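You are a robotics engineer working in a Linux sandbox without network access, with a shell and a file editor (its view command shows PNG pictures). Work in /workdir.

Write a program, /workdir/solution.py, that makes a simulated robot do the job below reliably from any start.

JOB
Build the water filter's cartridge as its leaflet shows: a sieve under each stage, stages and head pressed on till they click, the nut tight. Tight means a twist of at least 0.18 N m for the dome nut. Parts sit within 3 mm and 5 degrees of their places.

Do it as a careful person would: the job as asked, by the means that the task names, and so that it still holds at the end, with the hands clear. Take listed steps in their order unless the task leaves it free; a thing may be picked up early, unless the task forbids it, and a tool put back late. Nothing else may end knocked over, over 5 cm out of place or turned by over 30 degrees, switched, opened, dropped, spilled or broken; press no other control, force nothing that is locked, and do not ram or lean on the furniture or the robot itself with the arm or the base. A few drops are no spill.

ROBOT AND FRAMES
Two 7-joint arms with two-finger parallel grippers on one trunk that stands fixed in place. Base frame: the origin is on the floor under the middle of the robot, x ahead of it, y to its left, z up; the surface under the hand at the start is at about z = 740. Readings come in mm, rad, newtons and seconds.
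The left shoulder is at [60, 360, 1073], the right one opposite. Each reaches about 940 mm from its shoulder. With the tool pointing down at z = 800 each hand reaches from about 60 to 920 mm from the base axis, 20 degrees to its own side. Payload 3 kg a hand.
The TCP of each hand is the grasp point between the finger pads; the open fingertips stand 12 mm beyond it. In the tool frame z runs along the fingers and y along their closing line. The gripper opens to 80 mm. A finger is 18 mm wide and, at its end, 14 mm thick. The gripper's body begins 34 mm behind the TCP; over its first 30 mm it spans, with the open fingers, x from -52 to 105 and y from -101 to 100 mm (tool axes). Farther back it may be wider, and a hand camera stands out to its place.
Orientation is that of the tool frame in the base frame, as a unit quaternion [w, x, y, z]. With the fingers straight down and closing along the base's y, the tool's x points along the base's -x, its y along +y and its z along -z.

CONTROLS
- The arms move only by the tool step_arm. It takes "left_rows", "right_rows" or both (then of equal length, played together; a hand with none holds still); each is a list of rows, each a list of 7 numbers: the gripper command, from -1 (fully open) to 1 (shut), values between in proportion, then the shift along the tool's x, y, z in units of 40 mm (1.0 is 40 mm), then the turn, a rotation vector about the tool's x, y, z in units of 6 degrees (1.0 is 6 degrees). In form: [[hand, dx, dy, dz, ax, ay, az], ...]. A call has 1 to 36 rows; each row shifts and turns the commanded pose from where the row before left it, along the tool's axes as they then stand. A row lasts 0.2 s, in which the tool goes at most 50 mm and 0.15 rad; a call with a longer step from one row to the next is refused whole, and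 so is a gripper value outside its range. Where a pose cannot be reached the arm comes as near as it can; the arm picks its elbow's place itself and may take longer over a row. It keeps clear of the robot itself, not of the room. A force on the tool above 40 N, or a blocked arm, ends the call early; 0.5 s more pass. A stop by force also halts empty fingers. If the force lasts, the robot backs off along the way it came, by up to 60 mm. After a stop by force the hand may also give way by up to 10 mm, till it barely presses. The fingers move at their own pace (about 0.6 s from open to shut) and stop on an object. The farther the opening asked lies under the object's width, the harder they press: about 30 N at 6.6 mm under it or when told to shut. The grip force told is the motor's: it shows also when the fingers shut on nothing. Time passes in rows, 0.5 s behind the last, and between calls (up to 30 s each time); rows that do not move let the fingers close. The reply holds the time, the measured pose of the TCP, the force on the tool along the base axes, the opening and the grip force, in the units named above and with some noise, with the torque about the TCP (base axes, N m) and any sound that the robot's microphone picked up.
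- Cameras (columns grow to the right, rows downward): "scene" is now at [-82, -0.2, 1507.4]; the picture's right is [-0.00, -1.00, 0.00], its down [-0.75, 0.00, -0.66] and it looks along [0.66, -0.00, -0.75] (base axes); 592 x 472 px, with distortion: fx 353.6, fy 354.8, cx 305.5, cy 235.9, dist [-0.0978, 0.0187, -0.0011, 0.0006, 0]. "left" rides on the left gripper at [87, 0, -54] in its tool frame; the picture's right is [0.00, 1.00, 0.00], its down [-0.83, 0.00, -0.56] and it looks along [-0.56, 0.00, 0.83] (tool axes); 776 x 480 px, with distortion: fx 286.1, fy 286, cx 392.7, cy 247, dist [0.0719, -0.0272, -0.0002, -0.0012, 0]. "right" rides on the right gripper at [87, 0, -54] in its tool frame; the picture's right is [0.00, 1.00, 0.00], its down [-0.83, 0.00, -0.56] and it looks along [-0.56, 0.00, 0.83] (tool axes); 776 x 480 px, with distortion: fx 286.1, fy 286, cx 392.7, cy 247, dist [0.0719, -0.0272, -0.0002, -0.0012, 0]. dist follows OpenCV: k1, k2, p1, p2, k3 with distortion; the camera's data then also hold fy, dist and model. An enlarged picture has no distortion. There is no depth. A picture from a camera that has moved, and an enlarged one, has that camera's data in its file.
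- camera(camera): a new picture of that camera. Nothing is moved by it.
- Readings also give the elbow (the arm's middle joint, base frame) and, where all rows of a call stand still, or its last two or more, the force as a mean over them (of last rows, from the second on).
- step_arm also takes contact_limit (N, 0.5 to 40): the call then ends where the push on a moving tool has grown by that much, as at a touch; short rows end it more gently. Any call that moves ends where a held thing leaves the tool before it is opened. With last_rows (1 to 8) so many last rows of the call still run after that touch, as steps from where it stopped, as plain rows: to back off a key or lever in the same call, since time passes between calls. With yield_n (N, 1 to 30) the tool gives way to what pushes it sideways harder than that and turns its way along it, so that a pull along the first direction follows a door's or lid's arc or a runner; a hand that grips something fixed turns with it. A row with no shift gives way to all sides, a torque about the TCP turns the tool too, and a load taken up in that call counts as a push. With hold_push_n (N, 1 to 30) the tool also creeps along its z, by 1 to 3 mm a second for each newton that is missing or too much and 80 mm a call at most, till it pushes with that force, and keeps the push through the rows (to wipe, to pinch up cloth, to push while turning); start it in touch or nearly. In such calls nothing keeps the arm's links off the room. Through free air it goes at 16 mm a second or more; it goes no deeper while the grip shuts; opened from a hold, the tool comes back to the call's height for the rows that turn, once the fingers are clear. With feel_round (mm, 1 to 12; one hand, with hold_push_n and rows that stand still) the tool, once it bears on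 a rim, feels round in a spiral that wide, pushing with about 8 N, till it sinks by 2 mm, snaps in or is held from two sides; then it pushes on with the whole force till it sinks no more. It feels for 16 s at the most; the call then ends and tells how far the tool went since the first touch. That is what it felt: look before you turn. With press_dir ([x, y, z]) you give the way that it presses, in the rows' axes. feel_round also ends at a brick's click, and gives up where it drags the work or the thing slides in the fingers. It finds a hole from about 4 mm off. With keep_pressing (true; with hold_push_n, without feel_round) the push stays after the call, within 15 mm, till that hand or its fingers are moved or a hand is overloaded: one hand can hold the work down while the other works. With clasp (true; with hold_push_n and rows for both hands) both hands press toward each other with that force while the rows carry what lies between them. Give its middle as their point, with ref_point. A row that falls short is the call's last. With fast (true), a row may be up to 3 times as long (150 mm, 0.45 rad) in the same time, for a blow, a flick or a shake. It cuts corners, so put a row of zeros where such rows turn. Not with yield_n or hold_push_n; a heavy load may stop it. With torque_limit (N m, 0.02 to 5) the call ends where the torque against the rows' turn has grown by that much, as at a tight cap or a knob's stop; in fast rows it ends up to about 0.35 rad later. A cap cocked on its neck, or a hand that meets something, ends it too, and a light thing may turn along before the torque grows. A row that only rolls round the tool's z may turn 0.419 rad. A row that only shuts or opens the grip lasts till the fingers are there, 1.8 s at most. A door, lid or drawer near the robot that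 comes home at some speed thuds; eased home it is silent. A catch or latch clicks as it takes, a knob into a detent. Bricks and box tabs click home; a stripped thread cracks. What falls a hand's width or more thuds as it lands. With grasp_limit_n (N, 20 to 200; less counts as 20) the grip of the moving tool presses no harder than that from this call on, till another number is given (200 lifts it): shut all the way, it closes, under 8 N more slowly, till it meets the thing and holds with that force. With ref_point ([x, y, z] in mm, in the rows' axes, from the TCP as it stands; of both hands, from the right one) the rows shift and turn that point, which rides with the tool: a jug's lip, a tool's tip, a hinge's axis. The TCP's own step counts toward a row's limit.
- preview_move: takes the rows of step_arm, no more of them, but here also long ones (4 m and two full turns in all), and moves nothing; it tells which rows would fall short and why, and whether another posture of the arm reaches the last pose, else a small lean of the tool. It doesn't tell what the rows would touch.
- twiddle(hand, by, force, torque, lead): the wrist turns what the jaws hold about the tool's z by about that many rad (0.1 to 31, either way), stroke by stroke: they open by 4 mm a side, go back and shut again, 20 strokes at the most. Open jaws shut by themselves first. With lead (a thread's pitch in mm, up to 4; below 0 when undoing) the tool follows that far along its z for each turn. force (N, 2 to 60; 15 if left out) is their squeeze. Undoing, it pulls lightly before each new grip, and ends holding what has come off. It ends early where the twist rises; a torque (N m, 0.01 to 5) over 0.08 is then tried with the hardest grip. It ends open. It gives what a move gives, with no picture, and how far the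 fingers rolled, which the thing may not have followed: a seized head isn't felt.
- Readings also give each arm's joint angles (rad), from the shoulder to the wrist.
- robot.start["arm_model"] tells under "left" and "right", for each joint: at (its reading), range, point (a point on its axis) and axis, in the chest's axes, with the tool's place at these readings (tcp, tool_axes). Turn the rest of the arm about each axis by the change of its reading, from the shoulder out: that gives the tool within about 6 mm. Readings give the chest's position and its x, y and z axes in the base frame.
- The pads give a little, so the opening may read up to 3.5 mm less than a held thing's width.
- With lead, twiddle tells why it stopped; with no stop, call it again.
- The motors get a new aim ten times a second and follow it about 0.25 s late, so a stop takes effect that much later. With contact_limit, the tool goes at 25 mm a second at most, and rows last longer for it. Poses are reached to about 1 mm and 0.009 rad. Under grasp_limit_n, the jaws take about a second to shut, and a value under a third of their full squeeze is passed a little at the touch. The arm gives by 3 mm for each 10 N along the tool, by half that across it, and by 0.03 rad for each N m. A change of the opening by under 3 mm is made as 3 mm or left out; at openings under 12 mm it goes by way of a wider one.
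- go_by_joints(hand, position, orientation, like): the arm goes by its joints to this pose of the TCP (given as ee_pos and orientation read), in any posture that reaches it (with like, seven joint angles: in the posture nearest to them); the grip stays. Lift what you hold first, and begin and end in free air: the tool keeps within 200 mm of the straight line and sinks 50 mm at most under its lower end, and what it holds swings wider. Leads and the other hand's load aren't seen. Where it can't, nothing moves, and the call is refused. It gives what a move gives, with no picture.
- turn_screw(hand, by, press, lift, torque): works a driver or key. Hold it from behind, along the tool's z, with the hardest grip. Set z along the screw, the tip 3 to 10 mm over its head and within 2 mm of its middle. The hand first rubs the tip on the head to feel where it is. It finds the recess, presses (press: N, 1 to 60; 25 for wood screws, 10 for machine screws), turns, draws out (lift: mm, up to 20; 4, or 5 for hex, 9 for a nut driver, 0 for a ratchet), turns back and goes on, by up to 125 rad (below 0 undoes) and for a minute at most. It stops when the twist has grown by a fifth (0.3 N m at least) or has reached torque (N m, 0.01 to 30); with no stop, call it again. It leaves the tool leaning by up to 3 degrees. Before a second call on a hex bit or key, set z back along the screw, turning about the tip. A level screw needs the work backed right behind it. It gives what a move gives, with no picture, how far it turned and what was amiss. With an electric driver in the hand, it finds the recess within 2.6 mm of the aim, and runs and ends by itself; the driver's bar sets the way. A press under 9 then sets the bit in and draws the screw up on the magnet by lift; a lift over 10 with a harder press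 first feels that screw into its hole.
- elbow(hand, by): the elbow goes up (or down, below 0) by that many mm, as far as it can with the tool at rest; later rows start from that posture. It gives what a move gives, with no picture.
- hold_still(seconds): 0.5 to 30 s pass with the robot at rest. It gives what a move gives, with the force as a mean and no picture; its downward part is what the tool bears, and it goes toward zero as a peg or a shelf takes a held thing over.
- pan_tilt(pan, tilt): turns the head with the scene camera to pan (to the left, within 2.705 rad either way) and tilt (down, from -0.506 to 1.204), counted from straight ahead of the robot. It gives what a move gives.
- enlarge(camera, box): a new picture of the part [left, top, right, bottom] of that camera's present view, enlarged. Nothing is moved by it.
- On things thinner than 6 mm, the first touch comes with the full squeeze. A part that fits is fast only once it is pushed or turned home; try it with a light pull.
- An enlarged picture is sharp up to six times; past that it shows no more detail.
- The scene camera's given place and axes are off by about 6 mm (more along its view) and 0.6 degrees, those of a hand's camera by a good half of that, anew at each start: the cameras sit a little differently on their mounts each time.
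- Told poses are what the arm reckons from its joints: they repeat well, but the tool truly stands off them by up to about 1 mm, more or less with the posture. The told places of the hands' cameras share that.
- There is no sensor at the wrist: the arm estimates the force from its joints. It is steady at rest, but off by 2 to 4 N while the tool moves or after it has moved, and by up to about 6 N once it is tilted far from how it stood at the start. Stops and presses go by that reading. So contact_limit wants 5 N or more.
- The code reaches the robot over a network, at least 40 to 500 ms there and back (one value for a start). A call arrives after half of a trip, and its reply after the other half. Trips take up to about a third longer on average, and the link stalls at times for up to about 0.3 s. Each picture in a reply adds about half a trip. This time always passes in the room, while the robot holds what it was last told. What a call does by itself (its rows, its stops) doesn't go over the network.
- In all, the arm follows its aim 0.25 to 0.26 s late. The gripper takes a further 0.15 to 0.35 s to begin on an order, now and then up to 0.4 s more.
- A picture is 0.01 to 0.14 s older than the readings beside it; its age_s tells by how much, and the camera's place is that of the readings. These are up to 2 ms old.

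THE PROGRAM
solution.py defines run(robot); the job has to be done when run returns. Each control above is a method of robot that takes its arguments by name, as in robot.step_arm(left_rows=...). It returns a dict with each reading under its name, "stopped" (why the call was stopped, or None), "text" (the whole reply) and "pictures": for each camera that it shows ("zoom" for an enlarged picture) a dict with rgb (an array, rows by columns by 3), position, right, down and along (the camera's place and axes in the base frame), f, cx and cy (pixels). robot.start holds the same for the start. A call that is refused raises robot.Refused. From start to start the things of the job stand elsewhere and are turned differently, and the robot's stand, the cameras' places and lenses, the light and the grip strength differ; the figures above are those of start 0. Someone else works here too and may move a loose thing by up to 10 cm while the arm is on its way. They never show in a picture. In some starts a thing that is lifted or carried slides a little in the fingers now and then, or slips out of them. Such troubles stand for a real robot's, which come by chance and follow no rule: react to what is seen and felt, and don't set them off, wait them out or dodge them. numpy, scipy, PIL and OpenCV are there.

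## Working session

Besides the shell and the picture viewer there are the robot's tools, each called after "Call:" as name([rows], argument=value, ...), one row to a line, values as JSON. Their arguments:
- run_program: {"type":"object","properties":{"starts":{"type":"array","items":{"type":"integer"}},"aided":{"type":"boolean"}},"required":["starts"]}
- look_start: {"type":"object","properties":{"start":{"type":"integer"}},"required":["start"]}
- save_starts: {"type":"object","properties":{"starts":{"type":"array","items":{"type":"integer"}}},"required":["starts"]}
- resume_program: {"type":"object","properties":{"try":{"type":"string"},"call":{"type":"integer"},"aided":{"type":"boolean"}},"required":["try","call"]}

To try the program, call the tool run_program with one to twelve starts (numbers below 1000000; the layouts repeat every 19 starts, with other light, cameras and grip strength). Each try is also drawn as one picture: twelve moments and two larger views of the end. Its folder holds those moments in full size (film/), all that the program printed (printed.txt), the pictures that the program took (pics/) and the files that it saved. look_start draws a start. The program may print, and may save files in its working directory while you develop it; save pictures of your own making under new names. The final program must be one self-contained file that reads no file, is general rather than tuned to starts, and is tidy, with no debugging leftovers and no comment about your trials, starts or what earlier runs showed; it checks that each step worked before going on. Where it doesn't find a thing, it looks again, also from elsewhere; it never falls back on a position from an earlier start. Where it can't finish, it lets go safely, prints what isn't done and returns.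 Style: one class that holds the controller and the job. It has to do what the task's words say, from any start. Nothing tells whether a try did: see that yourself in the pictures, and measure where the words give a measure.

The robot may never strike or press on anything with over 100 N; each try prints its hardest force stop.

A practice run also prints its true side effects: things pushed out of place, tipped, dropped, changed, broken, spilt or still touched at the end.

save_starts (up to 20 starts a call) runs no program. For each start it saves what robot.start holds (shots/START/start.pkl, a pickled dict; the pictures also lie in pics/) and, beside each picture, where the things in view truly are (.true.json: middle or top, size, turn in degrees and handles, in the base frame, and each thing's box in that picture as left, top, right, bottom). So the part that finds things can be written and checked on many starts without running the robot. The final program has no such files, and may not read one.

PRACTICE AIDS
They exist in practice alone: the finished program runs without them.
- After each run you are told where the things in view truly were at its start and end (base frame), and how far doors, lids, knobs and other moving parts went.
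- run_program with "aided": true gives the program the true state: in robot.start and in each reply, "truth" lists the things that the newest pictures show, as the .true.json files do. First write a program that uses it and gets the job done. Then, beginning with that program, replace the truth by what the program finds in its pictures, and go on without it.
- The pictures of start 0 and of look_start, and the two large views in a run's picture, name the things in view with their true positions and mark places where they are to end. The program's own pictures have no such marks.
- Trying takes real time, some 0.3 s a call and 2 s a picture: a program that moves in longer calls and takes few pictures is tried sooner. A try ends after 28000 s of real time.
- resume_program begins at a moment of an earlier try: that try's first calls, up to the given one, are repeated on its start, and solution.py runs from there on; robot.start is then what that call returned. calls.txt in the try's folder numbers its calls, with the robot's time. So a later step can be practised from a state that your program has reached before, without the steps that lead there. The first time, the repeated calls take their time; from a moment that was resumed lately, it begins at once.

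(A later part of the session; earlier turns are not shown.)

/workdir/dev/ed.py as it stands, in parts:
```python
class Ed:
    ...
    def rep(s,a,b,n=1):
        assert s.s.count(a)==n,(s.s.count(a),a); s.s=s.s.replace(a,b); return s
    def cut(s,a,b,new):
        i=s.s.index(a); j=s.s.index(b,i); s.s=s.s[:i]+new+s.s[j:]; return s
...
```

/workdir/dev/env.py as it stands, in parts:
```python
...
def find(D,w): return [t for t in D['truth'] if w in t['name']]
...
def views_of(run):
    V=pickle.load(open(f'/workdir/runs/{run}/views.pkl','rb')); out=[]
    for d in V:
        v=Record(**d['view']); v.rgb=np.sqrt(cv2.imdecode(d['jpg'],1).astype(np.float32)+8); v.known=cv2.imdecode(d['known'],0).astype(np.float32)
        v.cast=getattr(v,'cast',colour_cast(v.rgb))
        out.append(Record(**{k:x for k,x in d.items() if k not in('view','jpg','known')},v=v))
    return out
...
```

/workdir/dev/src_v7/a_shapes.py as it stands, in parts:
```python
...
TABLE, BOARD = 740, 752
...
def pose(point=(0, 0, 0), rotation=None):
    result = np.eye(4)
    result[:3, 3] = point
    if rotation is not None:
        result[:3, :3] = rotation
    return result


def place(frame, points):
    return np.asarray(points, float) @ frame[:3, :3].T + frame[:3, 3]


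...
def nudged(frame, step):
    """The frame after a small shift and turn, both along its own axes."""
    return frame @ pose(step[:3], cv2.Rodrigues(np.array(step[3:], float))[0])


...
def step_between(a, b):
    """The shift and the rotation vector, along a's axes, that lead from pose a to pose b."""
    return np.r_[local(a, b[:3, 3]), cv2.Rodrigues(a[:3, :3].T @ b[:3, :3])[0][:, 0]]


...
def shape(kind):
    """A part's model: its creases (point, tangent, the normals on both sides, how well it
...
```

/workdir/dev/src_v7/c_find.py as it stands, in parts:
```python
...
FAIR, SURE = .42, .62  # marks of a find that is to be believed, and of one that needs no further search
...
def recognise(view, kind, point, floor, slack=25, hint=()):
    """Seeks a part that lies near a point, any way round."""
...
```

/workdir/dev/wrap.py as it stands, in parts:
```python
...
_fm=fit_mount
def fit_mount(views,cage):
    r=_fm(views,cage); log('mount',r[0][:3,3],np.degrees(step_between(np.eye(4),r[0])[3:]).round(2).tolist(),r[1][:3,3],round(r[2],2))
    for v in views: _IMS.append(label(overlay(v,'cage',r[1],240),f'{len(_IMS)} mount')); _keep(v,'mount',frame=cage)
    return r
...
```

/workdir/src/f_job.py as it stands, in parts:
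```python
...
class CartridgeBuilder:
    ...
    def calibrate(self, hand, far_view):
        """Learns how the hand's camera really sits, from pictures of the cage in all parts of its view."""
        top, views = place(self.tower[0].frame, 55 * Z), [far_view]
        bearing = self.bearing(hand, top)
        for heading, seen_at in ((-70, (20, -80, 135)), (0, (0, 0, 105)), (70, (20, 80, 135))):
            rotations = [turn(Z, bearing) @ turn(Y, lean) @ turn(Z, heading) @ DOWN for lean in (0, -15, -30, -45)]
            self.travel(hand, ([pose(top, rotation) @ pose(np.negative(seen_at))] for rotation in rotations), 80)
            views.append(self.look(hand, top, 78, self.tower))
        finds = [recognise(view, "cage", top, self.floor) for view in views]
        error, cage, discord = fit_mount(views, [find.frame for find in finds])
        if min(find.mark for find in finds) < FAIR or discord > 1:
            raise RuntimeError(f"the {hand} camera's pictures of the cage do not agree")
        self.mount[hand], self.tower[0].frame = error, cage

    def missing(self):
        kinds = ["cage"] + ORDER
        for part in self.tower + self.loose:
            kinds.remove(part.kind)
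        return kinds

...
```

```bash
cd /workdir && python3 - <<'E'
exec(open('/workdir/dev/ed.py').read())
with Ed('src/f_job.py') as e:
    e.rep('''        finds = [recognise(view, "cage", top, self.floor) for view in views]
''','''        middle = place(self.tower[0].frame, shape("cage").middle)
        finds = [recognise(view, "cage", middle, self.floor, 35) for view in views]
''')
E
sed -i 's/^def fit_mount(views,cage):/def fit_mount(views,cages):/; s/r=_fm(views,cage); log/r=_fm(views,cages); cage=cages[0]; log/' dev/wrap.py
cat > /tmp/t8.py <<'E'
exec(open('/workdir/dev/env.py').read())
def sh(e): return np.r_[e[:3,3],np.degrees(step_between(np.eye(4),e)[3:])]
rng=np.random.default_rng(len(sys.argv[1]))
for run in sys.argv[1:]:
    A=[v for v in views_of(run) if v.tag=='mount']
    for V in (A[:4],A[-4:]):
        if not V: continue
        views=[v.v for v in V]; cage=pose((*rng.normal(0,5,2),0))@V[0].frame; old=views[0].frame
        extra=rng.normal(0,1,6)*np.r_[3,3,5,[.006]*3]
        for v in views: v.frame=v.told=nudged(v.told,extra)
        old=np.linalg.inv(views[0].told)@old
        t=time.time(); finds=[recognise(v,'cage',place(cage,shape('cage').middle),lambda p:BOARD,35) for v in views]
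        e,c,d=fit_mount(views,[f.frame for f in finds])
        P=np.array([[0,45,95],[0,0,170.]])
        print(run,sh(e).round(1),'d',abs(place(e,P)-place(old,P)).max().round(1),round(d,2),min(round(f.mark,2) for f in finds),round(time.time()-t),flush=True)
E
R=$(ls runs | grep -E '^0(28|30|33)_'); A=$(echo $R | cut -d' ' -f1-15); B=$(echo $R | cut -d' ' -f16-)
(OMP_NUM_THREADS=1 python3 /tmp/t8.py $A > /tmp/o1 2>&1 & OMP_NUM_THREADS=1 python3 /tmp/t8.py $B > /tmp/o2 2>&1; wait); cat /tmp/o1 /tmp/o2 | awk '{print $1,$(NF-3),$(NF-2),$(NF-1),$NF}' | paste - - - -
for r in 207 226 154 173 192 132; do echo == $r; grep -B4 -A1 -E "!!" runs/033_start$r/log.txt | grep -vE "hold_still|^--" | cut -c1-190 | grep -B4 -A0 -E "!!.*(nut|sieve$|stopped)" ; done
```

```text
028_start1000 0.1 0.12 0.58 12	028_start1000 0.1 0.11 0.75 11	028_start1003 0.1 0.15 0.56 12	028_start1003 0.2 0.12 0.6 11
028_start1004 0.1 0.11 0.7 11	028_start1004 0.2 0.13 0.68 11	028_start1008 0.1 0.13 0.6 11	028_start1008 0.0 0.14 0.67 11
028_start1011 0.1 0.13 0.64 11	028_start1011 0.0 0.12 0.73 11	028_start1012 0.0 0.12 0.71 11	028_start1012 0.1 0.15 0.6 12
028_start1013 0.0 0.1 0.75 12	028_start1013 0.0 0.1 0.75 11	028_start1018 0.0 0.1 0.73 11	028_start1018 0.0 0.12 0.52 11
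028_start102 0.1 0.11 0.72 11	028_start102 0.1 0.25 0.61 12	028_start112 0.0 0.11 0.75 12	028_start112 0.1 0.14 0.44 12
028_start98 0.1 0.12 0.7 12	028_start98 0.0 0.1 0.7 12	028_start99 0.2 0.19 0.58 12	028_start99 0.1 0.12 0.67 12
030_start116 0.7 0.72 0.05 12	030_start116 0.1 0.1 0.75 12	030_start124 0.0 0.1 0.73 12	030_start124 0.2 0.12 0.52 12
030_start131 0.0 0.12 0.68 13	030_start131 0.1 0.11 0.69 12	030_start135 3.2 0.1 0.67 12	030_start135 0.1 0.12 0.39 12
030_start150 0.0 0.14 0.73 12	030_start150 0.0 0.12 0.76 11	030_start169 0.0 0.11 0.68 11	030_start169 0.1 0.13 0.44 11
033_start118 0.1 0.14 0.63 11	033_start118 0.0 0.11 0.73 11	033_start125 3.0 0.14 0.39 11	033_start125 3.3 0.12 0.63 11
033_start127 0.4 0.19 0.7 11	033_start127 0.0 0.11 0.78 11	033_start132 0.0 0.11 0.34 11	033_start132 0.1 0.11 0.71 11
033_start154 0.4 0.13 0.56 11	033_start154 0.0 0.1 0.8 11	033_start173 0.1 0.11 0.65 11	033_start173 0.1 0.11 0.75 11
033_start188 0.0 0.12 0.74 12	033_start188 0.1 0.14 0.54 12	033_start192 1.8 0.14 0.58 12	033_start192 0.0 0.11 0.7 12
033_start207 0.2 0.12 0.61 12	033_start207 0.1 0.12 0.65 12	033_start226 0.1 0.14 0.67 12	033_start226 0.0 0.1 0.71 12
033_start245 1.5 0.1 0.75 12	033_start245 1.2 0.15 0.69 12	033_start264 0.0 0.12 0.62 12	033_start264 0.0 0.1 0.65 12
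== 207
[581s c332]     step r 1  [ 629.9 -187.9  822.5] F [0.1 1.2 0.2] Mz 0.02 -0.06 w 21.9 0  
[915s c482]     step l 1  [ 507.9 -248.8  756.3] F [ 0.1 -0.3 -0.3] Mz 0.03 -0.03 w 32.1 36  
[916s c483]     step l 5  [ 507.  -248.4  784.6] F [ 0.5  0.2 -1.8] Mz 0.02 -0.03 w 0.0 28  stopped in row 4 (left hand): the held thing left the tool
[919s c485]     step l 2  [ 507.5 -248.3  805.5] F [ 0.8 -1.4 -0.7] Mz 0.05 -0.03 w 0.0 28  
[919s c485] !! pick the nut left the hand
== 226
[816s c404]   seek#77 inspect nut mark 0.72 score 1692 at [ 877.6 -192.5  753.2] tilt 110.6 vs guess [-0.4 -0.1  0.4]
[820s c405]     step r 1  [ 870.9 -193.8  787.7] F [ 1.2 -1.2  0.3] Mz -0.04 0.1 w 49.6 0  
[822s c406]     step r 8 {'contact_limit': 9} [ 889.  -193.1  760. ] F [-1.1 -1.7  6.1] Mz -0.05 0.07 w 49.6 0  
[824s c407]     step r 1  [ 888.8 -193.   757. ] F [ 0.5 -0.8  1. ] Mz -0.07 0.04 w 0.0 25  
[824s c407] !! pick the fingers did not close on the nut
== 154
[905s c455]   seek#84 inspect nut mark 0.72 score 1674 at [ 851.6 -521.2  753.2] tilt 122.6 vs guess [ 0.9  0.7 -0.2]
[910s c456]     step r 1  [ 842.5 -524.8  789.9] F [-1.  -0.8  0.6] Mz -0.17 0.34 w 52.8 0  
[911s c457]     step r 1  [ 843.3 -522.2  788.7] F [-1.2 -0.8 -0.2] Mz -0.18 0.39 w 52.8 0  
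[914s c458]     step r 8 {'contact_limit': 9} [ 860.  -527.1  763.4] F [-1.9 -1.5  2.2] Mz -0.17 0.31 w 52.8 0  stopped in row 8 (right hand): touch
[914s c458] !! pick the right arm was stopped on its way
== 173
[293s c164]   seek#38 inspect sieve mark 0.84 score 2206 at [497.3 -36.8 740.8] tilt 0.1 vs guess [-0.6 -0.8  0.7]
[296s c165]     step r 1  [496.6 -36.9 791.1] F [ 0.  -0.5  0.8] Mz -0.04 0.22 w 33.0 0  
[298s c166]     step r 8 {'contact_limit': 9} [495.9 -37.1 756.7] F [ 0.  -0.6  0.7] Mz -0.09 0.33 w 33.0 0  
[299s c167]     step r 1  [495.9 -37.1 756.7] F [ 0.1 -0.6  0.6] Mz -0.09 0.34 w 0.0 28  
[299s c167] !! pick the fingers did not close on the sieve
--
[658s c378]     step r 1  [ 848.3 -517.8  788.4] F [ 1.2 -0.4 -1. ] Mz 0.08 0.17 w 49.8 0  
[659s c379]     step r 1  [ 842.5 -521.5  787.4] F [ 0.9 -0.4 -0.9] Mz 0.09 0.1 w 49.8 0  
[660s c380]     step r 1  [ 841.4 -522.6  787.6] F [ 1.6 -0.5 -1.1] Mz 0.07 0.16 w 49.8 0  
[662s c381]     step r 8 {'contact_limit': 9} [ 858.3 -526.9  761.8] F [ 1.  -0.2  1.7] Mz 0.11 -0.03 w 49.5 0  stopped in row 8 (right hand): touch
[662s c381] !! pick the right arm was stopped on its way
== 192
[41s c22]     step l 16  [ 400.8  450.1 1100.7] F [ 1.7 -0.9  0.4] Mz -0.09 0.03 w 80.0 0  
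[768s c387]     step l 5  [ 419.9 -273.1  796.7] F [ 4.1 -2.5 -1.4] Mz 0.23 -0.03 w 33.6 0  
[772s c388]     step l 16  [ 477.8 -277.2  819.4] F [ 0.4  0.6 -0.4] Mz -0.17 -0.03 w 69.6 0  
[773s c390]   seek#74 inspect nut mark 0.35 score 465 at [ 506.8 -258.6  750.7] tilt 105.7 vs guess [27.6 18.5 10.7]
[773s c390] !! set_down the nut is not where it was
== 132
[257s c94]     step r 1  [ 625.3 -399.2  800.8] F [-0.1  0.8 -0.2] Mz -0.07 -0.05 w 26.0 0  
[258s c95]     step r 1  [ 626.5 -397.9  801.1] F [-0.9  0.  -1.2] Mz -0.07 0.0 w 26.0 0  
[260s c96]     step r 7 {'contact_limit': 9} [ 625.5 -397.7  765.9] F [-1.4  1.1  0. ] Mz -0.05 -0.06 w 26.0 0  
[262s c97]     step r 1  [ 625.7 -397.7  765.8] F [-1.7  1.2  0. ] Mz -0.04 -0.06 w 0.0 24  
[262s c97] !! pick the fingers did not close on the nut
```

```bash
cd /workdir && python3 - <<'E'
exec(open('/workdir/dev/ed.py').read())
with Ed('src/f_job.py') as e:
    e.cut('''        middle = place(self.tower[0].frame, shape("cage").middle)
''','    def missing(self)','''        cage = self.tower[0].frame
        for _ in range(3):
            finds = [recognise(view, "cage", place(cage, shape("cage").middle), self.floor, 35) for view in views]
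            error, cage, discord = fit_mount(views, [find.frame for find in finds])
            if min(find.mark for find in finds) > FAIR and discord < .5:
                self.mount[hand], self.tower[0].frame = error, cage
                return
        raise RuntimeError(f"the {hand} camera's pictures of the cage do not agree")

''')
E
grep -n "def calibrate" -A22 src/f_job.py; for r in 188 207 226 264 154 173 192 132; do echo == $r; grep -E "plan nut|(inspect|hunt) nut mark 0.[4-9]|!!.*(nut|stopped)|board" runs/033_start$r/log.txt | sed 's/np.float64//g; s/ score [0-9]*//; s/vs guess.*//; s/board.*array/leaflet/' | cut -c1-150 | tail -n +2; done; grep -A12 "close on the sieve" runs/033_start173/log.txt | grep -E "gone|hunt"; grep -E "hunt sieve" runs/033_start173/log.txt | tail -2
```

```text
284:    def calibrate(self, hand, far_view):
285-        """Learns how the hand's camera really sits, from pictures of the cage in all parts of its view."""
286-        top, views = place(self.tower[0].frame, 55 * Z), [far_view]
287-        bearing = self.bearing(hand, top)
288-        for heading, seen_at in ((-70, (20, -80, 135)), (0, (0, 0, 105)), (70, (20, 80, 135))):
289-            rotations = [turn(Z, bearing) @ turn(Y, lean) @ turn(Z, heading) @ DOWN for lean in (0, -15, -30, -45)]
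290-            self.travel(hand, ([pose(top, rotation) @ pose(np.negative(seen_at))] for rotation in rotations), 80)
291-            views.append(self.look(hand, top, 78, self.tower))
292-        cage = self.tower[0].frame
293-        for _ in range(3):
294-            finds = [recognise(view, "cage", place(cage, shape("cage").middle), self.floor, 35) for view in views]
295-            error, cage, discord = fit_mount(views, [find.frame for find in finds])
296-            if min(find.mark for find in finds) > FAIR and discord < .5:
297-                self.mount[hand], self.tower[0].frame = error, cage
298-                return
299-        raise RuntimeError(f"the {hand} camera's pictures of the cage do not agree")
300-
301-    def missing(self):
302-        kinds = ["cage"] + ORDER
303-        for part in self.tower + self.loose:
304-            kinds.remove(part.kind)
305-        return kinds
306-
== 188
[70s c39]  leaflet([ 906.2, -261. ]), 5.2)]
[70s c51]   seek#23 hunt nut mark 0.66 at [ 878.1 -192.6  752.1] tilt 112.8 
[716s c376]  plan nut ('right', 'w', 41.5, 'open', 49, 'lean', 30, 'slope', 30, 'heading', -180, 'tilt', 90, 'spare', -5) 2.0s
[726s c379]   seek#70 inspect nut mark 0.70 at [ 877.2 -192.4  752.9] tilt 110.5 
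[757s c391]   seek#71 inspect nut mark 0.67 at [ 510.6 -234.2  753. ] tilt 122.7 
[757s c392]   seek#72 inspect nut mark 0.64 at [ 510.6 -234.2  753. ] tilt 122.9 
[767s c396]  plan nut ('right', 'w', 41.7, 'open', 50, 'lean', -75, 'slope', 48, 'heading', -94, 'tilt', 40, 'spare', 0) 4.0s
[776s c399]   seek#73 inspect nut mark 0.68 at [ 510.8 -234.4  753.5] tilt 122.8 
[802s c410]   seek#74 inspect nut mark 0.72 at [ 510.2 -247.3  739.9] tilt 0.5 
[802s c411]   seek#75 inspect nut mark 0.68 at [ 510.5 -247.1  739.7] tilt 2.1 
[814s c416]  plan nut ('right', 'w', 19.0, 'open', 41, 'lean', 0, 'slope', 0, 'heading', 0, 'tilt', None, 'spare', 0) 0.1s
[818s c419]   seek#76 inspect nut mark 0.74 at [ 510.3 -247.3  740. ] tilt 0.5 
== 207
[59s c39]  leaflet([ 906.2, -259.7]), 5.2)]
[59s c51]   seek#26 hunt nut mark 0.65 at [ 876.5 -192.3  753.3] tilt 112.6 
[608s c351]  leaflet([ 905.8, -259.7]), 5.2)]
[714s c413]  plan nut ('right', 'w', 41.5, 'open', 49, 'lean', 30, 'slope', 30, 'heading', -180, 'tilt', 90, 'spare', -5) 2.2s
[724s c416]   seek#81 inspect nut mark 0.67 at [ 877.2 -191.8  752.6] tilt 110.7 
[753s c428]   seek#82 inspect nut mark 0.69 at [ 505.  -237.   748.4] tilt 89.4 
[753s c429]   seek#83 inspect nut mark 0.70 at [ 504.9 -237.   748.5] tilt 89.0 
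[762s c433]  plan nut ('left', 'w', 27.4, 'open', 35, 'lean', -30, 'slope', 30, 'heading', -75, 'tilt', 0, 'spare', -5) 10.9s
[779s c436]   seek#84 inspect nut mark 0.64 at [ 505.  -235.6  749.6] tilt 90.2 
[803s c449]   seek#85 inspect nut mark 0.65 at [ 528.6 -218.4  748.6] tilt 89.4 
[803s c450]   seek#86 inspect nut mark 0.67 at [ 528.6 -218.3  748.8] tilt 90.0 
[817s c455]  plan nut ('right', 'w', 33.1, 'open', 41, 'lean', 50, 'slope', 50, 'heading', -105, 'tilt', 5, 'spare', -5) 19.9s
[842s c458]   seek#87 inspect nut mark 0.69 at [ 527.5 -218.6  752.3] tilt 90.6 
[866s c469]   seek#88 inspect nut mark 0.65 at [ 513.5 -248.3  749.8] tilt 91.9 
[866s c470]   seek#89 inspect nut mark 0.66 at [ 513.6 -248.3  749.6] tilt 91.9 
[876s c475]  plan nut ('left', 'w', 42.5, 'open', 50, 'lean', -30, 'slope', 30, 'heading', -60, 'tilt', 10, 'spare', -5) 24.5s
[906s c478]   seek#90 inspect nut mark 0.66 at [ 515.  -249.5  748.7] tilt 91.3 
[919s c485] !! pick the nut left the hand
[946s c501]  leaflet([ 955.6, -279.9]), -0.8)]
[946s c502]   seek#94 hunt nut mark 0.65 at [ 503.1 -266.4  753.9] tilt 121.8 
[956s c504]  plan nut ('right', 'w', 41.7, 'open', 50, 'lean', -75, 'slope', 47, 'heading', -144, 'tilt', 40, 'spare', 0) 2.7s
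[965s c507]   seek#95 inspect nut mark 0.71 at [ 503.8 -266.4  753.4] tilt 122.4 
[990s c518]   seek#96 inspect nut mark 0.75 at [ 479.6 -246.2  739.4] tilt 0.3 
[990s c519]   seek#97 inspect nut mark 0.74 at [ 479.6 -246.1  739.6] tilt 0.6 
[1002s c524]  plan nut ('right', 'w', 19.0, 'open', 41, 'lean', 0, 'slope', 0, 'heading', -2, 'tilt', None, 'spare', 0) 0.1s
[1006s c527]   seek#98 inspect nut mark 0.74 at [ 479.9 -246.4  739.6] tilt 0.3 
== 226
[69s c39]  leaflet([ 907.6, -260.2]), 5.2)]
[69s c51]   seek#26 hunt nut mark 0.68 at [ 877.6 -192.4  753.2] tilt 112.5 
[451s c216]  leaflet([ 907.7, -260.7]), 5.2)]
[804s c401]  plan nut ('right', 'w', 41.5, 'open', 49, 'lean', 30, 'slope', 30, 'heading', -180, 'tilt', 90, 'spare', -5) 2.4s
[816s c404]   seek#77 inspect nut mark 0.72 at [ 877.6 -192.5  753.2] tilt 110.6 
[824s c407] !! pick the fingers did not close on the nut
[843s c419]  leaflet([ 941.2, -284.5]), -1.8)]
[843s c420]   seek#78 hunt nut mark 0.70 at [ 899.1 -149.6  739.1] tilt 1.0 
[853s c422]  plan nut ('right', 'w', 41.7, 'open', 64, 'lean', 30, 'slope', 30, 'heading', -148, 'tilt', 0, 'spare', 0) 0.4s
[863s c425]   seek#79 inspect nut mark 0.75 at [ 897.9 -149.8  740.9] tilt 0.2 
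[894s c437]   seek#80 inspect nut mark 0.74 at [ 511.3 -114.   739.5] tilt 0.6 
[903s c442]  plan nut ('right', 'w', 19.0, 'open', 41, 'lean', 0, 'slope', 0, 'heading', -31, 'tilt', None, 'spare', 0) 0.1s
[908s c445]   seek#81 inspect nut mark 0.79 at [ 511.1 -114.5  739.8] tilt 0.3 
== 264
[67s c39]  leaflet([ 906.3, -260.5]), 5.3)]
[67s c51]   seek#23 hunt nut mark 0.66 at [ 877.8 -192.4  752.7] tilt 112.8 
[148s c70]  leaflet([ 906.8, -260.5]), 5.2)]
[710s c387]  plan nut ('right', 'w', 41.5, 'open', 49, 'lean', 30, 'slope', 30, 'heading', -180, 'tilt', 90, 'spare', -5) 2.7s
[721s c390]   seek#70 inspect nut mark 0.70 at [ 877.6 -192.3  753. ] tilt 110.5 
[755s c404]   seek#71 inspect nut mark 0.65 at [ 511.3 -237.   752.5] tilt 123.0 
[755s c405]   seek#72 inspect nut mark 0.66 at [ 511.3 -237.   752.5] tilt 123.2 
[765s c410]  plan nut ('right', 'w', 41.7, 'open', 50, 'lean', -75, 'slope', 48, 'heading', -257, 'tilt', 40, 'spare', 0) 2.7s
[774s c413]   seek#73 inspect nut mark 0.72 at [ 510.8 -237.5  753.4] tilt 122.6 
[797s c424]   seek#74 inspect nut mark 0.70 at [ 508.5 -248.1  740. ] tilt 1.6 
[797s c425]   seek#75 inspect nut mark 0.71 at [ 508.7 -248.   739.8] tilt 1.5 
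[806s c429]  plan nut ('right', 'w', 19.0, 'open', 41, 'lean', 0, 'slope', 0, 'heading', 3, 'tilt', None, 'spare', 0) 0.1s
[811s c432]   seek#76 inspect nut mark 0.74 at [ 508.6 -247.9  740. ] tilt 0.3 
== 154
[70s c39]  leaflet([ 870.1, -394.6]), 3.4)]
[70s c51]   seek#23 hunt nut mark 0.68 at [ 850.6 -521.9  753.6] tilt 124.5 
[399s c206]  leaflet([ 870.6, -394.5]), 3.4)]
[463s c234]  leaflet([ 870.1, -394.4]), 3.4)]
[523s c263]  leaflet([ 870.3, -394.5]), 3.4)]
[674s c341]  leaflet([ 870.3, -394.6]), 3.4)]
[893s c452]  plan nut ('right', 'w', 44.6, 'open', 53, 'lean', 30, 'slope', 30, 'heading', -195, 'tilt', 105, 'spare', -5) 4.5s
[905s c455]   seek#84 inspect nut mark 0.72 at [ 851.6 -521.2  753.2] tilt 122.6 
[914s c458] !! pick the right arm was stopped on its way
[923s c463]  plan nut ('right', 'w', 45.0, 'open', 53, 'lean', -10, 'slope', 10, 'heading', -15, 'tilt', 105, 'spare', -5) 4.4s
[934s c466]   seek#85 inspect nut mark 0.70 at [ 850.7 -520.9  753.9] tilt 124.0 
[961s c479]   seek#86 inspect nut mark 0.68 at [ 466.4 -264.9  747.9] tilt 89.2 
[961s c480]   seek#87 inspect nut mark 0.70 at [ 466.3 -264.9  747.9] tilt 88.8 
[971s c484]  plan nut ('left', 'w', 28.6, 'open', 37, 'lean', -20, 'slope', 20, 'heading', -45, 'tilt', 0, 'spare', -5) 6.9s
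[984s c487]   seek#88 inspect nut mark 0.68 at [ 464.6 -264.9  749.8] tilt 90.5 
[1010s c498]   seek#89 inspect nut mark 0.66 at [ 494.3 -269.8  753.1] tilt 124.3 
[1010s c499]   seek#90 inspect nut mark 0.68 at [ 494.1 -269.5  753.5] tilt 124.2 
[1021s c503]  plan nut ('right', 'w', 41.7, 'open', 50, 'lean', -75, 'slope', 49, 'heading', -97, 'tilt', 40, 'spare', 0) 3.5s
[1031s c506]   seek#91 inspect nut mark 0.73 at [ 495.3 -267.8  753.1] tilt 122.8 
[1059s c519]   seek#92 inspect nut mark 0.74 at [ 479.7 -283.2  738.9] tilt 1.0 
[1059s c520]   seek#93 inspect nut mark 0.75 at [ 479.7 -283.2  738.9] tilt 0.9 
[1071s c525]  plan nut ('right', 'w', 19.0, 'open', 41, 'lean', 0, 'slope', 0, 'heading', -6, 'tilt', None, 'spare', 0) 0.1s
[1076s c528]   seek#94 inspect nut mark 0.74 at [ 479.6 -283.9  739.5] tilt 0.1 
== 173
[67s c39]  leaflet([ 868.9, -394.5]), 3.3)]
[67s c51]   seek#23 hunt nut mark 0.66 at [ 850.6 -522.5  751.7] tilt 124.8 
[314s c178]  leaflet([ 869.7, -394.5]), 3.2)]
[643s c374]  plan nut ('right', 'w', 41.2, 'open', 49, 'lean', 30, 'slope', 30, 'heading', -195, 'tilt', 105, 'spare', -5) 4.2s
[654s c377]   seek#68 inspect nut mark 0.71 at [ 849.7 -522.   752.2] tilt 122.8 
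[662s c381] !! pick the right arm was stopped on its way
[673s c388]  plan nut ('right', 'w', 44.7, 'open', 53, 'lean', -10, 'slope', 10, 'heading', -15, 'tilt', 105, 'spare', -5) 3.9s
[682s c391]   seek#69 inspect nut mark 0.67 at [ 849.8 -521.5  753.9] tilt 124.2 
[705s c403]   seek#70 inspect nut mark 0.65 at [ 477.6 -284.5  748.9] tilt 90.1 
[705s c404]   seek#71 inspect nut mark 0.67 at [ 477.6 -284.3  748.8] tilt 90.0 
[714s c408]  plan nut ('right', 'w', 42.3, 'open', 50, 'lean', 50, 'slope', 50, 'heading', 75, 'tilt', 10, 'spare', -5) 23.8s
[743s c411]   seek#72 inspect nut mark 0.70 at [ 476.7 -283.7  751.1] tilt 90.7 
[765s c423]   seek#73 inspect nut mark 0.70 at [ 467.  -266.8  740. ] tilt 1.0 
[765s c424]   seek#74 inspect nut mark 0.74 at [ 466.9 -266.7  740.2] tilt 1.2 
[774s c428]  plan nut ('right', 'w', 19.0, 'open', 41, 'lean', 0, 'slope', 0, 'heading', 14, 'tilt', None, 'spare', 0) 0.1s
[778s c431]   seek#75 inspect nut mark 0.75 at [ 467. -267.  740.] tilt 0.3 
== 192
[48s c28]  leaflet([ 869.8, -399.6]), 3.1)]
[103s c59]  leaflet([ 870. , -395.1]), 3.5)]
[103s c71]   seek#29 hunt nut mark 0.68 at [ 852.5 -521.8  751.9] tilt 124.7 
[665s c353]  plan nut ('right', 'w', 44.5, 'open', 53, 'lean', 30, 'slope', 30, 'heading', -195, 'tilt', 105, 'spare', -5) 4.2s
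[676s c356]   seek#70 inspect nut mark 0.70 at [ 850.  -521.2  753.2] tilt 122.3 
[704s c369]   seek#71 inspect nut mark 0.67 at [ 489.  -256.1  749. ] tilt 91.1 
[704s c370]   seek#72 inspect nut mark 0.68 at [ 489.1 -256.1  748.8] tilt 91.0 
[716s c375]  plan nut ('left', 'w', 34.6, 'open', 43, 'lean', -30, 'slope', 30, 'heading', -45, 'tilt', 10, 'spare', -5) 24.1s
[747s c378]   seek#73 inspect nut mark 0.66 at [ 490.4 -258.   748.5] tilt 89.8 
[773s c390] !! set_down the nut is not where it was
[806s c406]  leaflet([ 872. , -394.9]), 3.5)]
[806s c407]   seek#78 hunt nut mark 0.70 at [ 505.4 -258.2  752.6] tilt 124.5 
[817s c409]  plan nut ('right', 'w', 41.6, 'open', 50, 'lean', 50, 'slope', 50, 'heading', -225, 'tilt', 45, 'spare', -5) 13.9s
[836s c412]   seek#79 inspect nut mark 0.72 at [ 505.1 -258.1  753.2] tilt 122.7 
[859s c423]   seek#80 inspect nut mark 0.70 at [ 473.5 -212.7  753.9] tilt 124.3 
[859s c424]   seek#81 inspect nut mark 0.71 at [ 473.5 -212.6  753.9] tilt 124.3 
[870s c429]  plan nut ('right', 'w', 41.7, 'open', 50, 'lean', 100, 'slope', 24, 'heading', -146, 'tilt', 45, 'spare', 0) 4.8s
[884s c432]   seek#82 inspect nut mark 0.68 at [ 474.4 -212.4  753.5] tilt 125.2 
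[908s c444]   seek#83 inspect nut mark 0.71 at [ 477.7 -191.3  740.2] tilt 0.7 
[908s c445]   seek#84 inspect nut mark 0.72 at [ 477.8 -191.2  740.2] tilt 0.3 
[919s c450]  plan nut ('right', 'w', 19.0, 'open', 41, 'lean', 0, 'slope', 0, 'heading', 12, 'tilt', None, 'spare', 0) 0.1s
[924s c453]   seek#85 inspect nut mark 0.78 at [ 477.8 -191.2  740.2] tilt 0.5 
== 132
[72s c39]  leaflet([ 843.6, -303.2]), -7.2)]
[72s c51]   seek#29 hunt nut mark 0.60 at [ 643.7 -405.5  739.3] tilt 2.7 
[248s c89]  plan nut ('right', 'w', 4.3, 'open', 26, 'lean', 0, 'slope', 3, 'heading', -18, 'tilt', 0, 'spare', 0) 0.1s
[252s c92]   seek#34 inspect nut mark 0.73 at [ 644.3 -405.3  740. ] tilt 0.5 
[262s c97] !! pick the fingers did not close on the nut
[276s c108]  leaflet([ 844.1, -300.4]), -6.3)]
[276s c109]   seek#35 hunt nut mark 0.76 at [ 607.9 -445.1  738.9] tilt 0.3 
[815s c398]  plan nut ('right', 'w', 19.0, 'open', 41, 'lean', 0, 'slope', 0, 'heading', -23, 'tilt', None, 'spare', 0) 0.1s
[820s c401]   seek#76 inspect nut mark 0.76 at [ 608.8 -445.3  739.8] tilt 0.3 
[307s c173] !gone sieve [497.2 -36.8 740.9]
[314s c179]   seek#39 hunt sieve mark 0.72 score 1857 at [410.  -81.9 738.7] tilt 0.3 vs guess [-2.8 -4.2 -1.3]
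[67s c50]   seek#22 hunt sieve mark 0.72 score 1668 at [681.5  -6.1 749.3] tilt 0.2 vs guess [ 2.2  8.8 -2.7]
[314s c179]   seek#39 hunt sieve mark 0.72 score 1857 at [410.  -81.9 738.7] tilt 0.3 vs guess [-2.8 -4.2 -1.3]
```

```bash
cd /workdir && ls && cat mk.sh && wc -l src/*.py && cat src/e_grips.py
```

```text
__pycache__
dev
mk.sh
pics
runs
shots
solution.py
src
start0
tools
view
#!/bin/bash
# mk.sh dev | final
cd /workdir
if [ "$1" = final ]; then cat src/*.py > solution.py; else cat src/*.py tools/dbg.py dev/wrap.py "${@:2}" > solution.py; fi
python3 -m py_compile solution.py && wc -l solution.py
  264 src/a_shapes.py
  134 src/b_fit.py
  269 src/c_find.py
   81 src/d_arm.py
  104 src/e_grips.py
  918 src/f_job.py
 1770 total


# ---------------------------------------------------------------- ways to hold the parts

ORDER = [kind for stage in STAGES for kind in ("sieve", stage)] + ["head", "seal", "dome", "nut"]
ON_STUD = {"seal": 25, "dome": 30, "nut": 75.2}  # heights of their places above the head's foot
PITCH = 1.5
TIGHT = .34  # N m, safely over the 0.18 that is asked
SHIFTS = [0 * X, 0 * X, .8 * X, .7 * Y - .4 * X, -.7 * Y - .4 * X]  # where a part is tried, in turn
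ANY_SPIN, ANY_LEAN = range(0, 360, 15), range(-170, 171, 5)
FROM_BELOW = [lean for lean in ANY_LEAN if abs(lean) > 60]
EASY_FIRST = sorted(range(-165, 181, 15), key=abs)  # the tool's headings, counted from the arm's own

# For each kind: the spot that is gripped (x and z), how far beyond the TCP it lies, the width there,
# the tool's spins about the part and its leans about the closing line, and the leans with which the
# part can go onto the cartridge. The other grips serve to move a part or to stand it up.
GRIPS = {
    "sieve": [((0, 9), 7, 11, ANY_SPIN, [0], [0]), ((0, 1), 4, 47.5, ANY_SPIN, FROM_BELOW, [])],
    "head": [((0, 51), 4, 10, ANY_SPIN, ANY_LEAN, range(-35, 11))],
    "seal": [((0, 4), 9, 41.8, ANY_SPIN, [0], [0]), ((0, 2.5), 4, 41.8, ANY_SPIN, ANY_LEAN, [])],
    "dome": [((0, 18), 4, 58, ANY_SPIN, ANY_LEAN, range(-35, 11))],
    "nut": [((0, 6.5), 7, 19, (0, 180), [0], [0]), ((0, 11.5), 4, 41.7, (90, 270), ANY_LEAN, []),
            *(((x, 17), 4, 4.3, (0, 180), range(-10, 11, 10), []) for x in (-20, 20))],
    **{name: [((0, 32), 4, 58, ANY_SPIN, ANY_LEAN, range(-35, 11)), ((0, 17), 4, 58, ANY_SPIN, FROM_BELOW, [])]
       for name in STAGES},
}


def squared(kind, frame, up=Z):
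    """The same pose, with a round part turned about its axis so that its y is level, and the seal face up."""
    if kind == "nut":
        return frame
    axis = frame[:3, 2] * (-1 if kind == "seal" and frame[:3, 2] @ up < 0 else 1)
    level = unit(np.cross(Z, axis) if 1 < angle(axis, Z) < 179 else np.cross(axis, X))
    foot = place(frame, shape(kind).middle) - axis * shape(kind).middle[2]
    return pose(foot, np.stack([np.cross(level, axis), level, axis], 1))


def alike(kind, frame, like):
    """The same pose of a part, named so that its axes lie nearest to those of another."""
    frame = squared(kind, frame, like[:3, 2])
    if kind == "nut":
        return frame if frame[:3, 0] @ like[:3, 0] > 0 else frame @ pose(rotation=turn(Z, 180))
    return pose(frame[:3, 3], swing(like[:3, 2], frame[:3, 2]) @ like[:3, :3])


def tool_on(frame, grip, floor):
    """The tool's pose for a grip on a part, lifted so that the fingertips clear the floor; None if
    the pads would then miss the spot."""
    tool = backed(frame @ grip.spot, grip.sink)
    tips = place(tool, surface(fingers(grip.opening)[0], 7) * [[[1, 1, 1]], [[1, -1, 1]]]).reshape(-1, 3)
    tool = raised(tool, max(np.max(floor(tips) + 1.8 - tips[:, 2]), 0))
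    x, _, z = local(tool, (frame @ grip.spot)[:3, 3])
    return tool if abs(x) < 7.6 and z < 9.9 else None


def fetching(tool):
    """The stops on the way to a grip and up again."""
    return [backed(tool, 60), tool, raised(tool, 50)]


def grips_on(kind, frame, play):
    """The grips on a part that come from above, with the fingers opened by play mm more than needed."""
    for (x, z), sink, width, spins, leans, final in GRIPS[kind]:
        for spin, lean in product(spins, leans):
            rotation = turn(Z, spin) @ turn(Y, lean) @ DOWN
            _, closing, along = frame[2, :3] @ rotation
            if along < -.5 and abs(closing) < .6:
                yield Record(spot=pose([x, 0, z], rotation), sink=sink, width=width, least=.72 * width - 2,
                             opening=min(width + play, 80), lean=lean, final=lean in final, rough=False)


def rough_grips_on(kind, frame, play):
    """Grips round a small part as a whole, which leave it to turn between the fingers as it will."""
    model = shape(kind)
    for heading, lean, shift in product(ANY_SPIN, range(-60, 61, 10), (0, -4, 4)) if model.reach < 25 else ():
        shift -= 4 * np.sign(lean)  # the lower corner of a leaning fingertip is to come beside the part
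        spot = pose(.75 * model.middle, frame[:3, :3].T @ turn(Z, heading)) @ pose(shift * X, turn(Y, lean) @ DOWN)
        width = 2 * abs(local(spot, model.hull)[:, 1]).max()
        yield Record(spot=spot, sink=6, width=width, least=2, opening=width + play, lean=lean, final=False, rough=True)


def bite(kind, in_hand):
    """How far the fingertips reach past the widest place of a part between them."""
    x, y, z = place(in_hand, shape(kind).skin[::7]).T
    return 12 - max(z[np.argmax(side * y - .15 * z - 99 * (abs(x) > 9))] for side in (1, -1))


# What is tried for a part, in turn: the grips, the fingers' play, the spare room round the hand, and
# the tilts with which the part may be set down (None: it goes straight onto the cartridge).
EASY = [(grips_on, 22, 14, [None]), (grips_on, 10, 14, [None])]
ASIDE = [(grips_on, 22, 6, range(0, 31, 10)), (grips_on, 8, 4, range(0, 31, 10))]
RESORTS = [*EASY, (grips_on, 22, 4, [None]), (grips_on, 8, 4, [None]), *ASIDE, (grips_on, 8, 0, [None]),
           *((grips, 8, spare, [*range(0, 45, 5), *range(45, 131, 15)])
             for grips, spare in ((grips_on, 2), (grips_on, -3), (rough_grips_on, -3), (grips_on, -7),
                                  (rough_grips_on, -7)))]


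def heading_of(vector):
    return float(np.degrees(np.arctan2(vector[1], vector[0])))


def wrapped(degrees):
    return (degrees + 180) % 360 - 180
```

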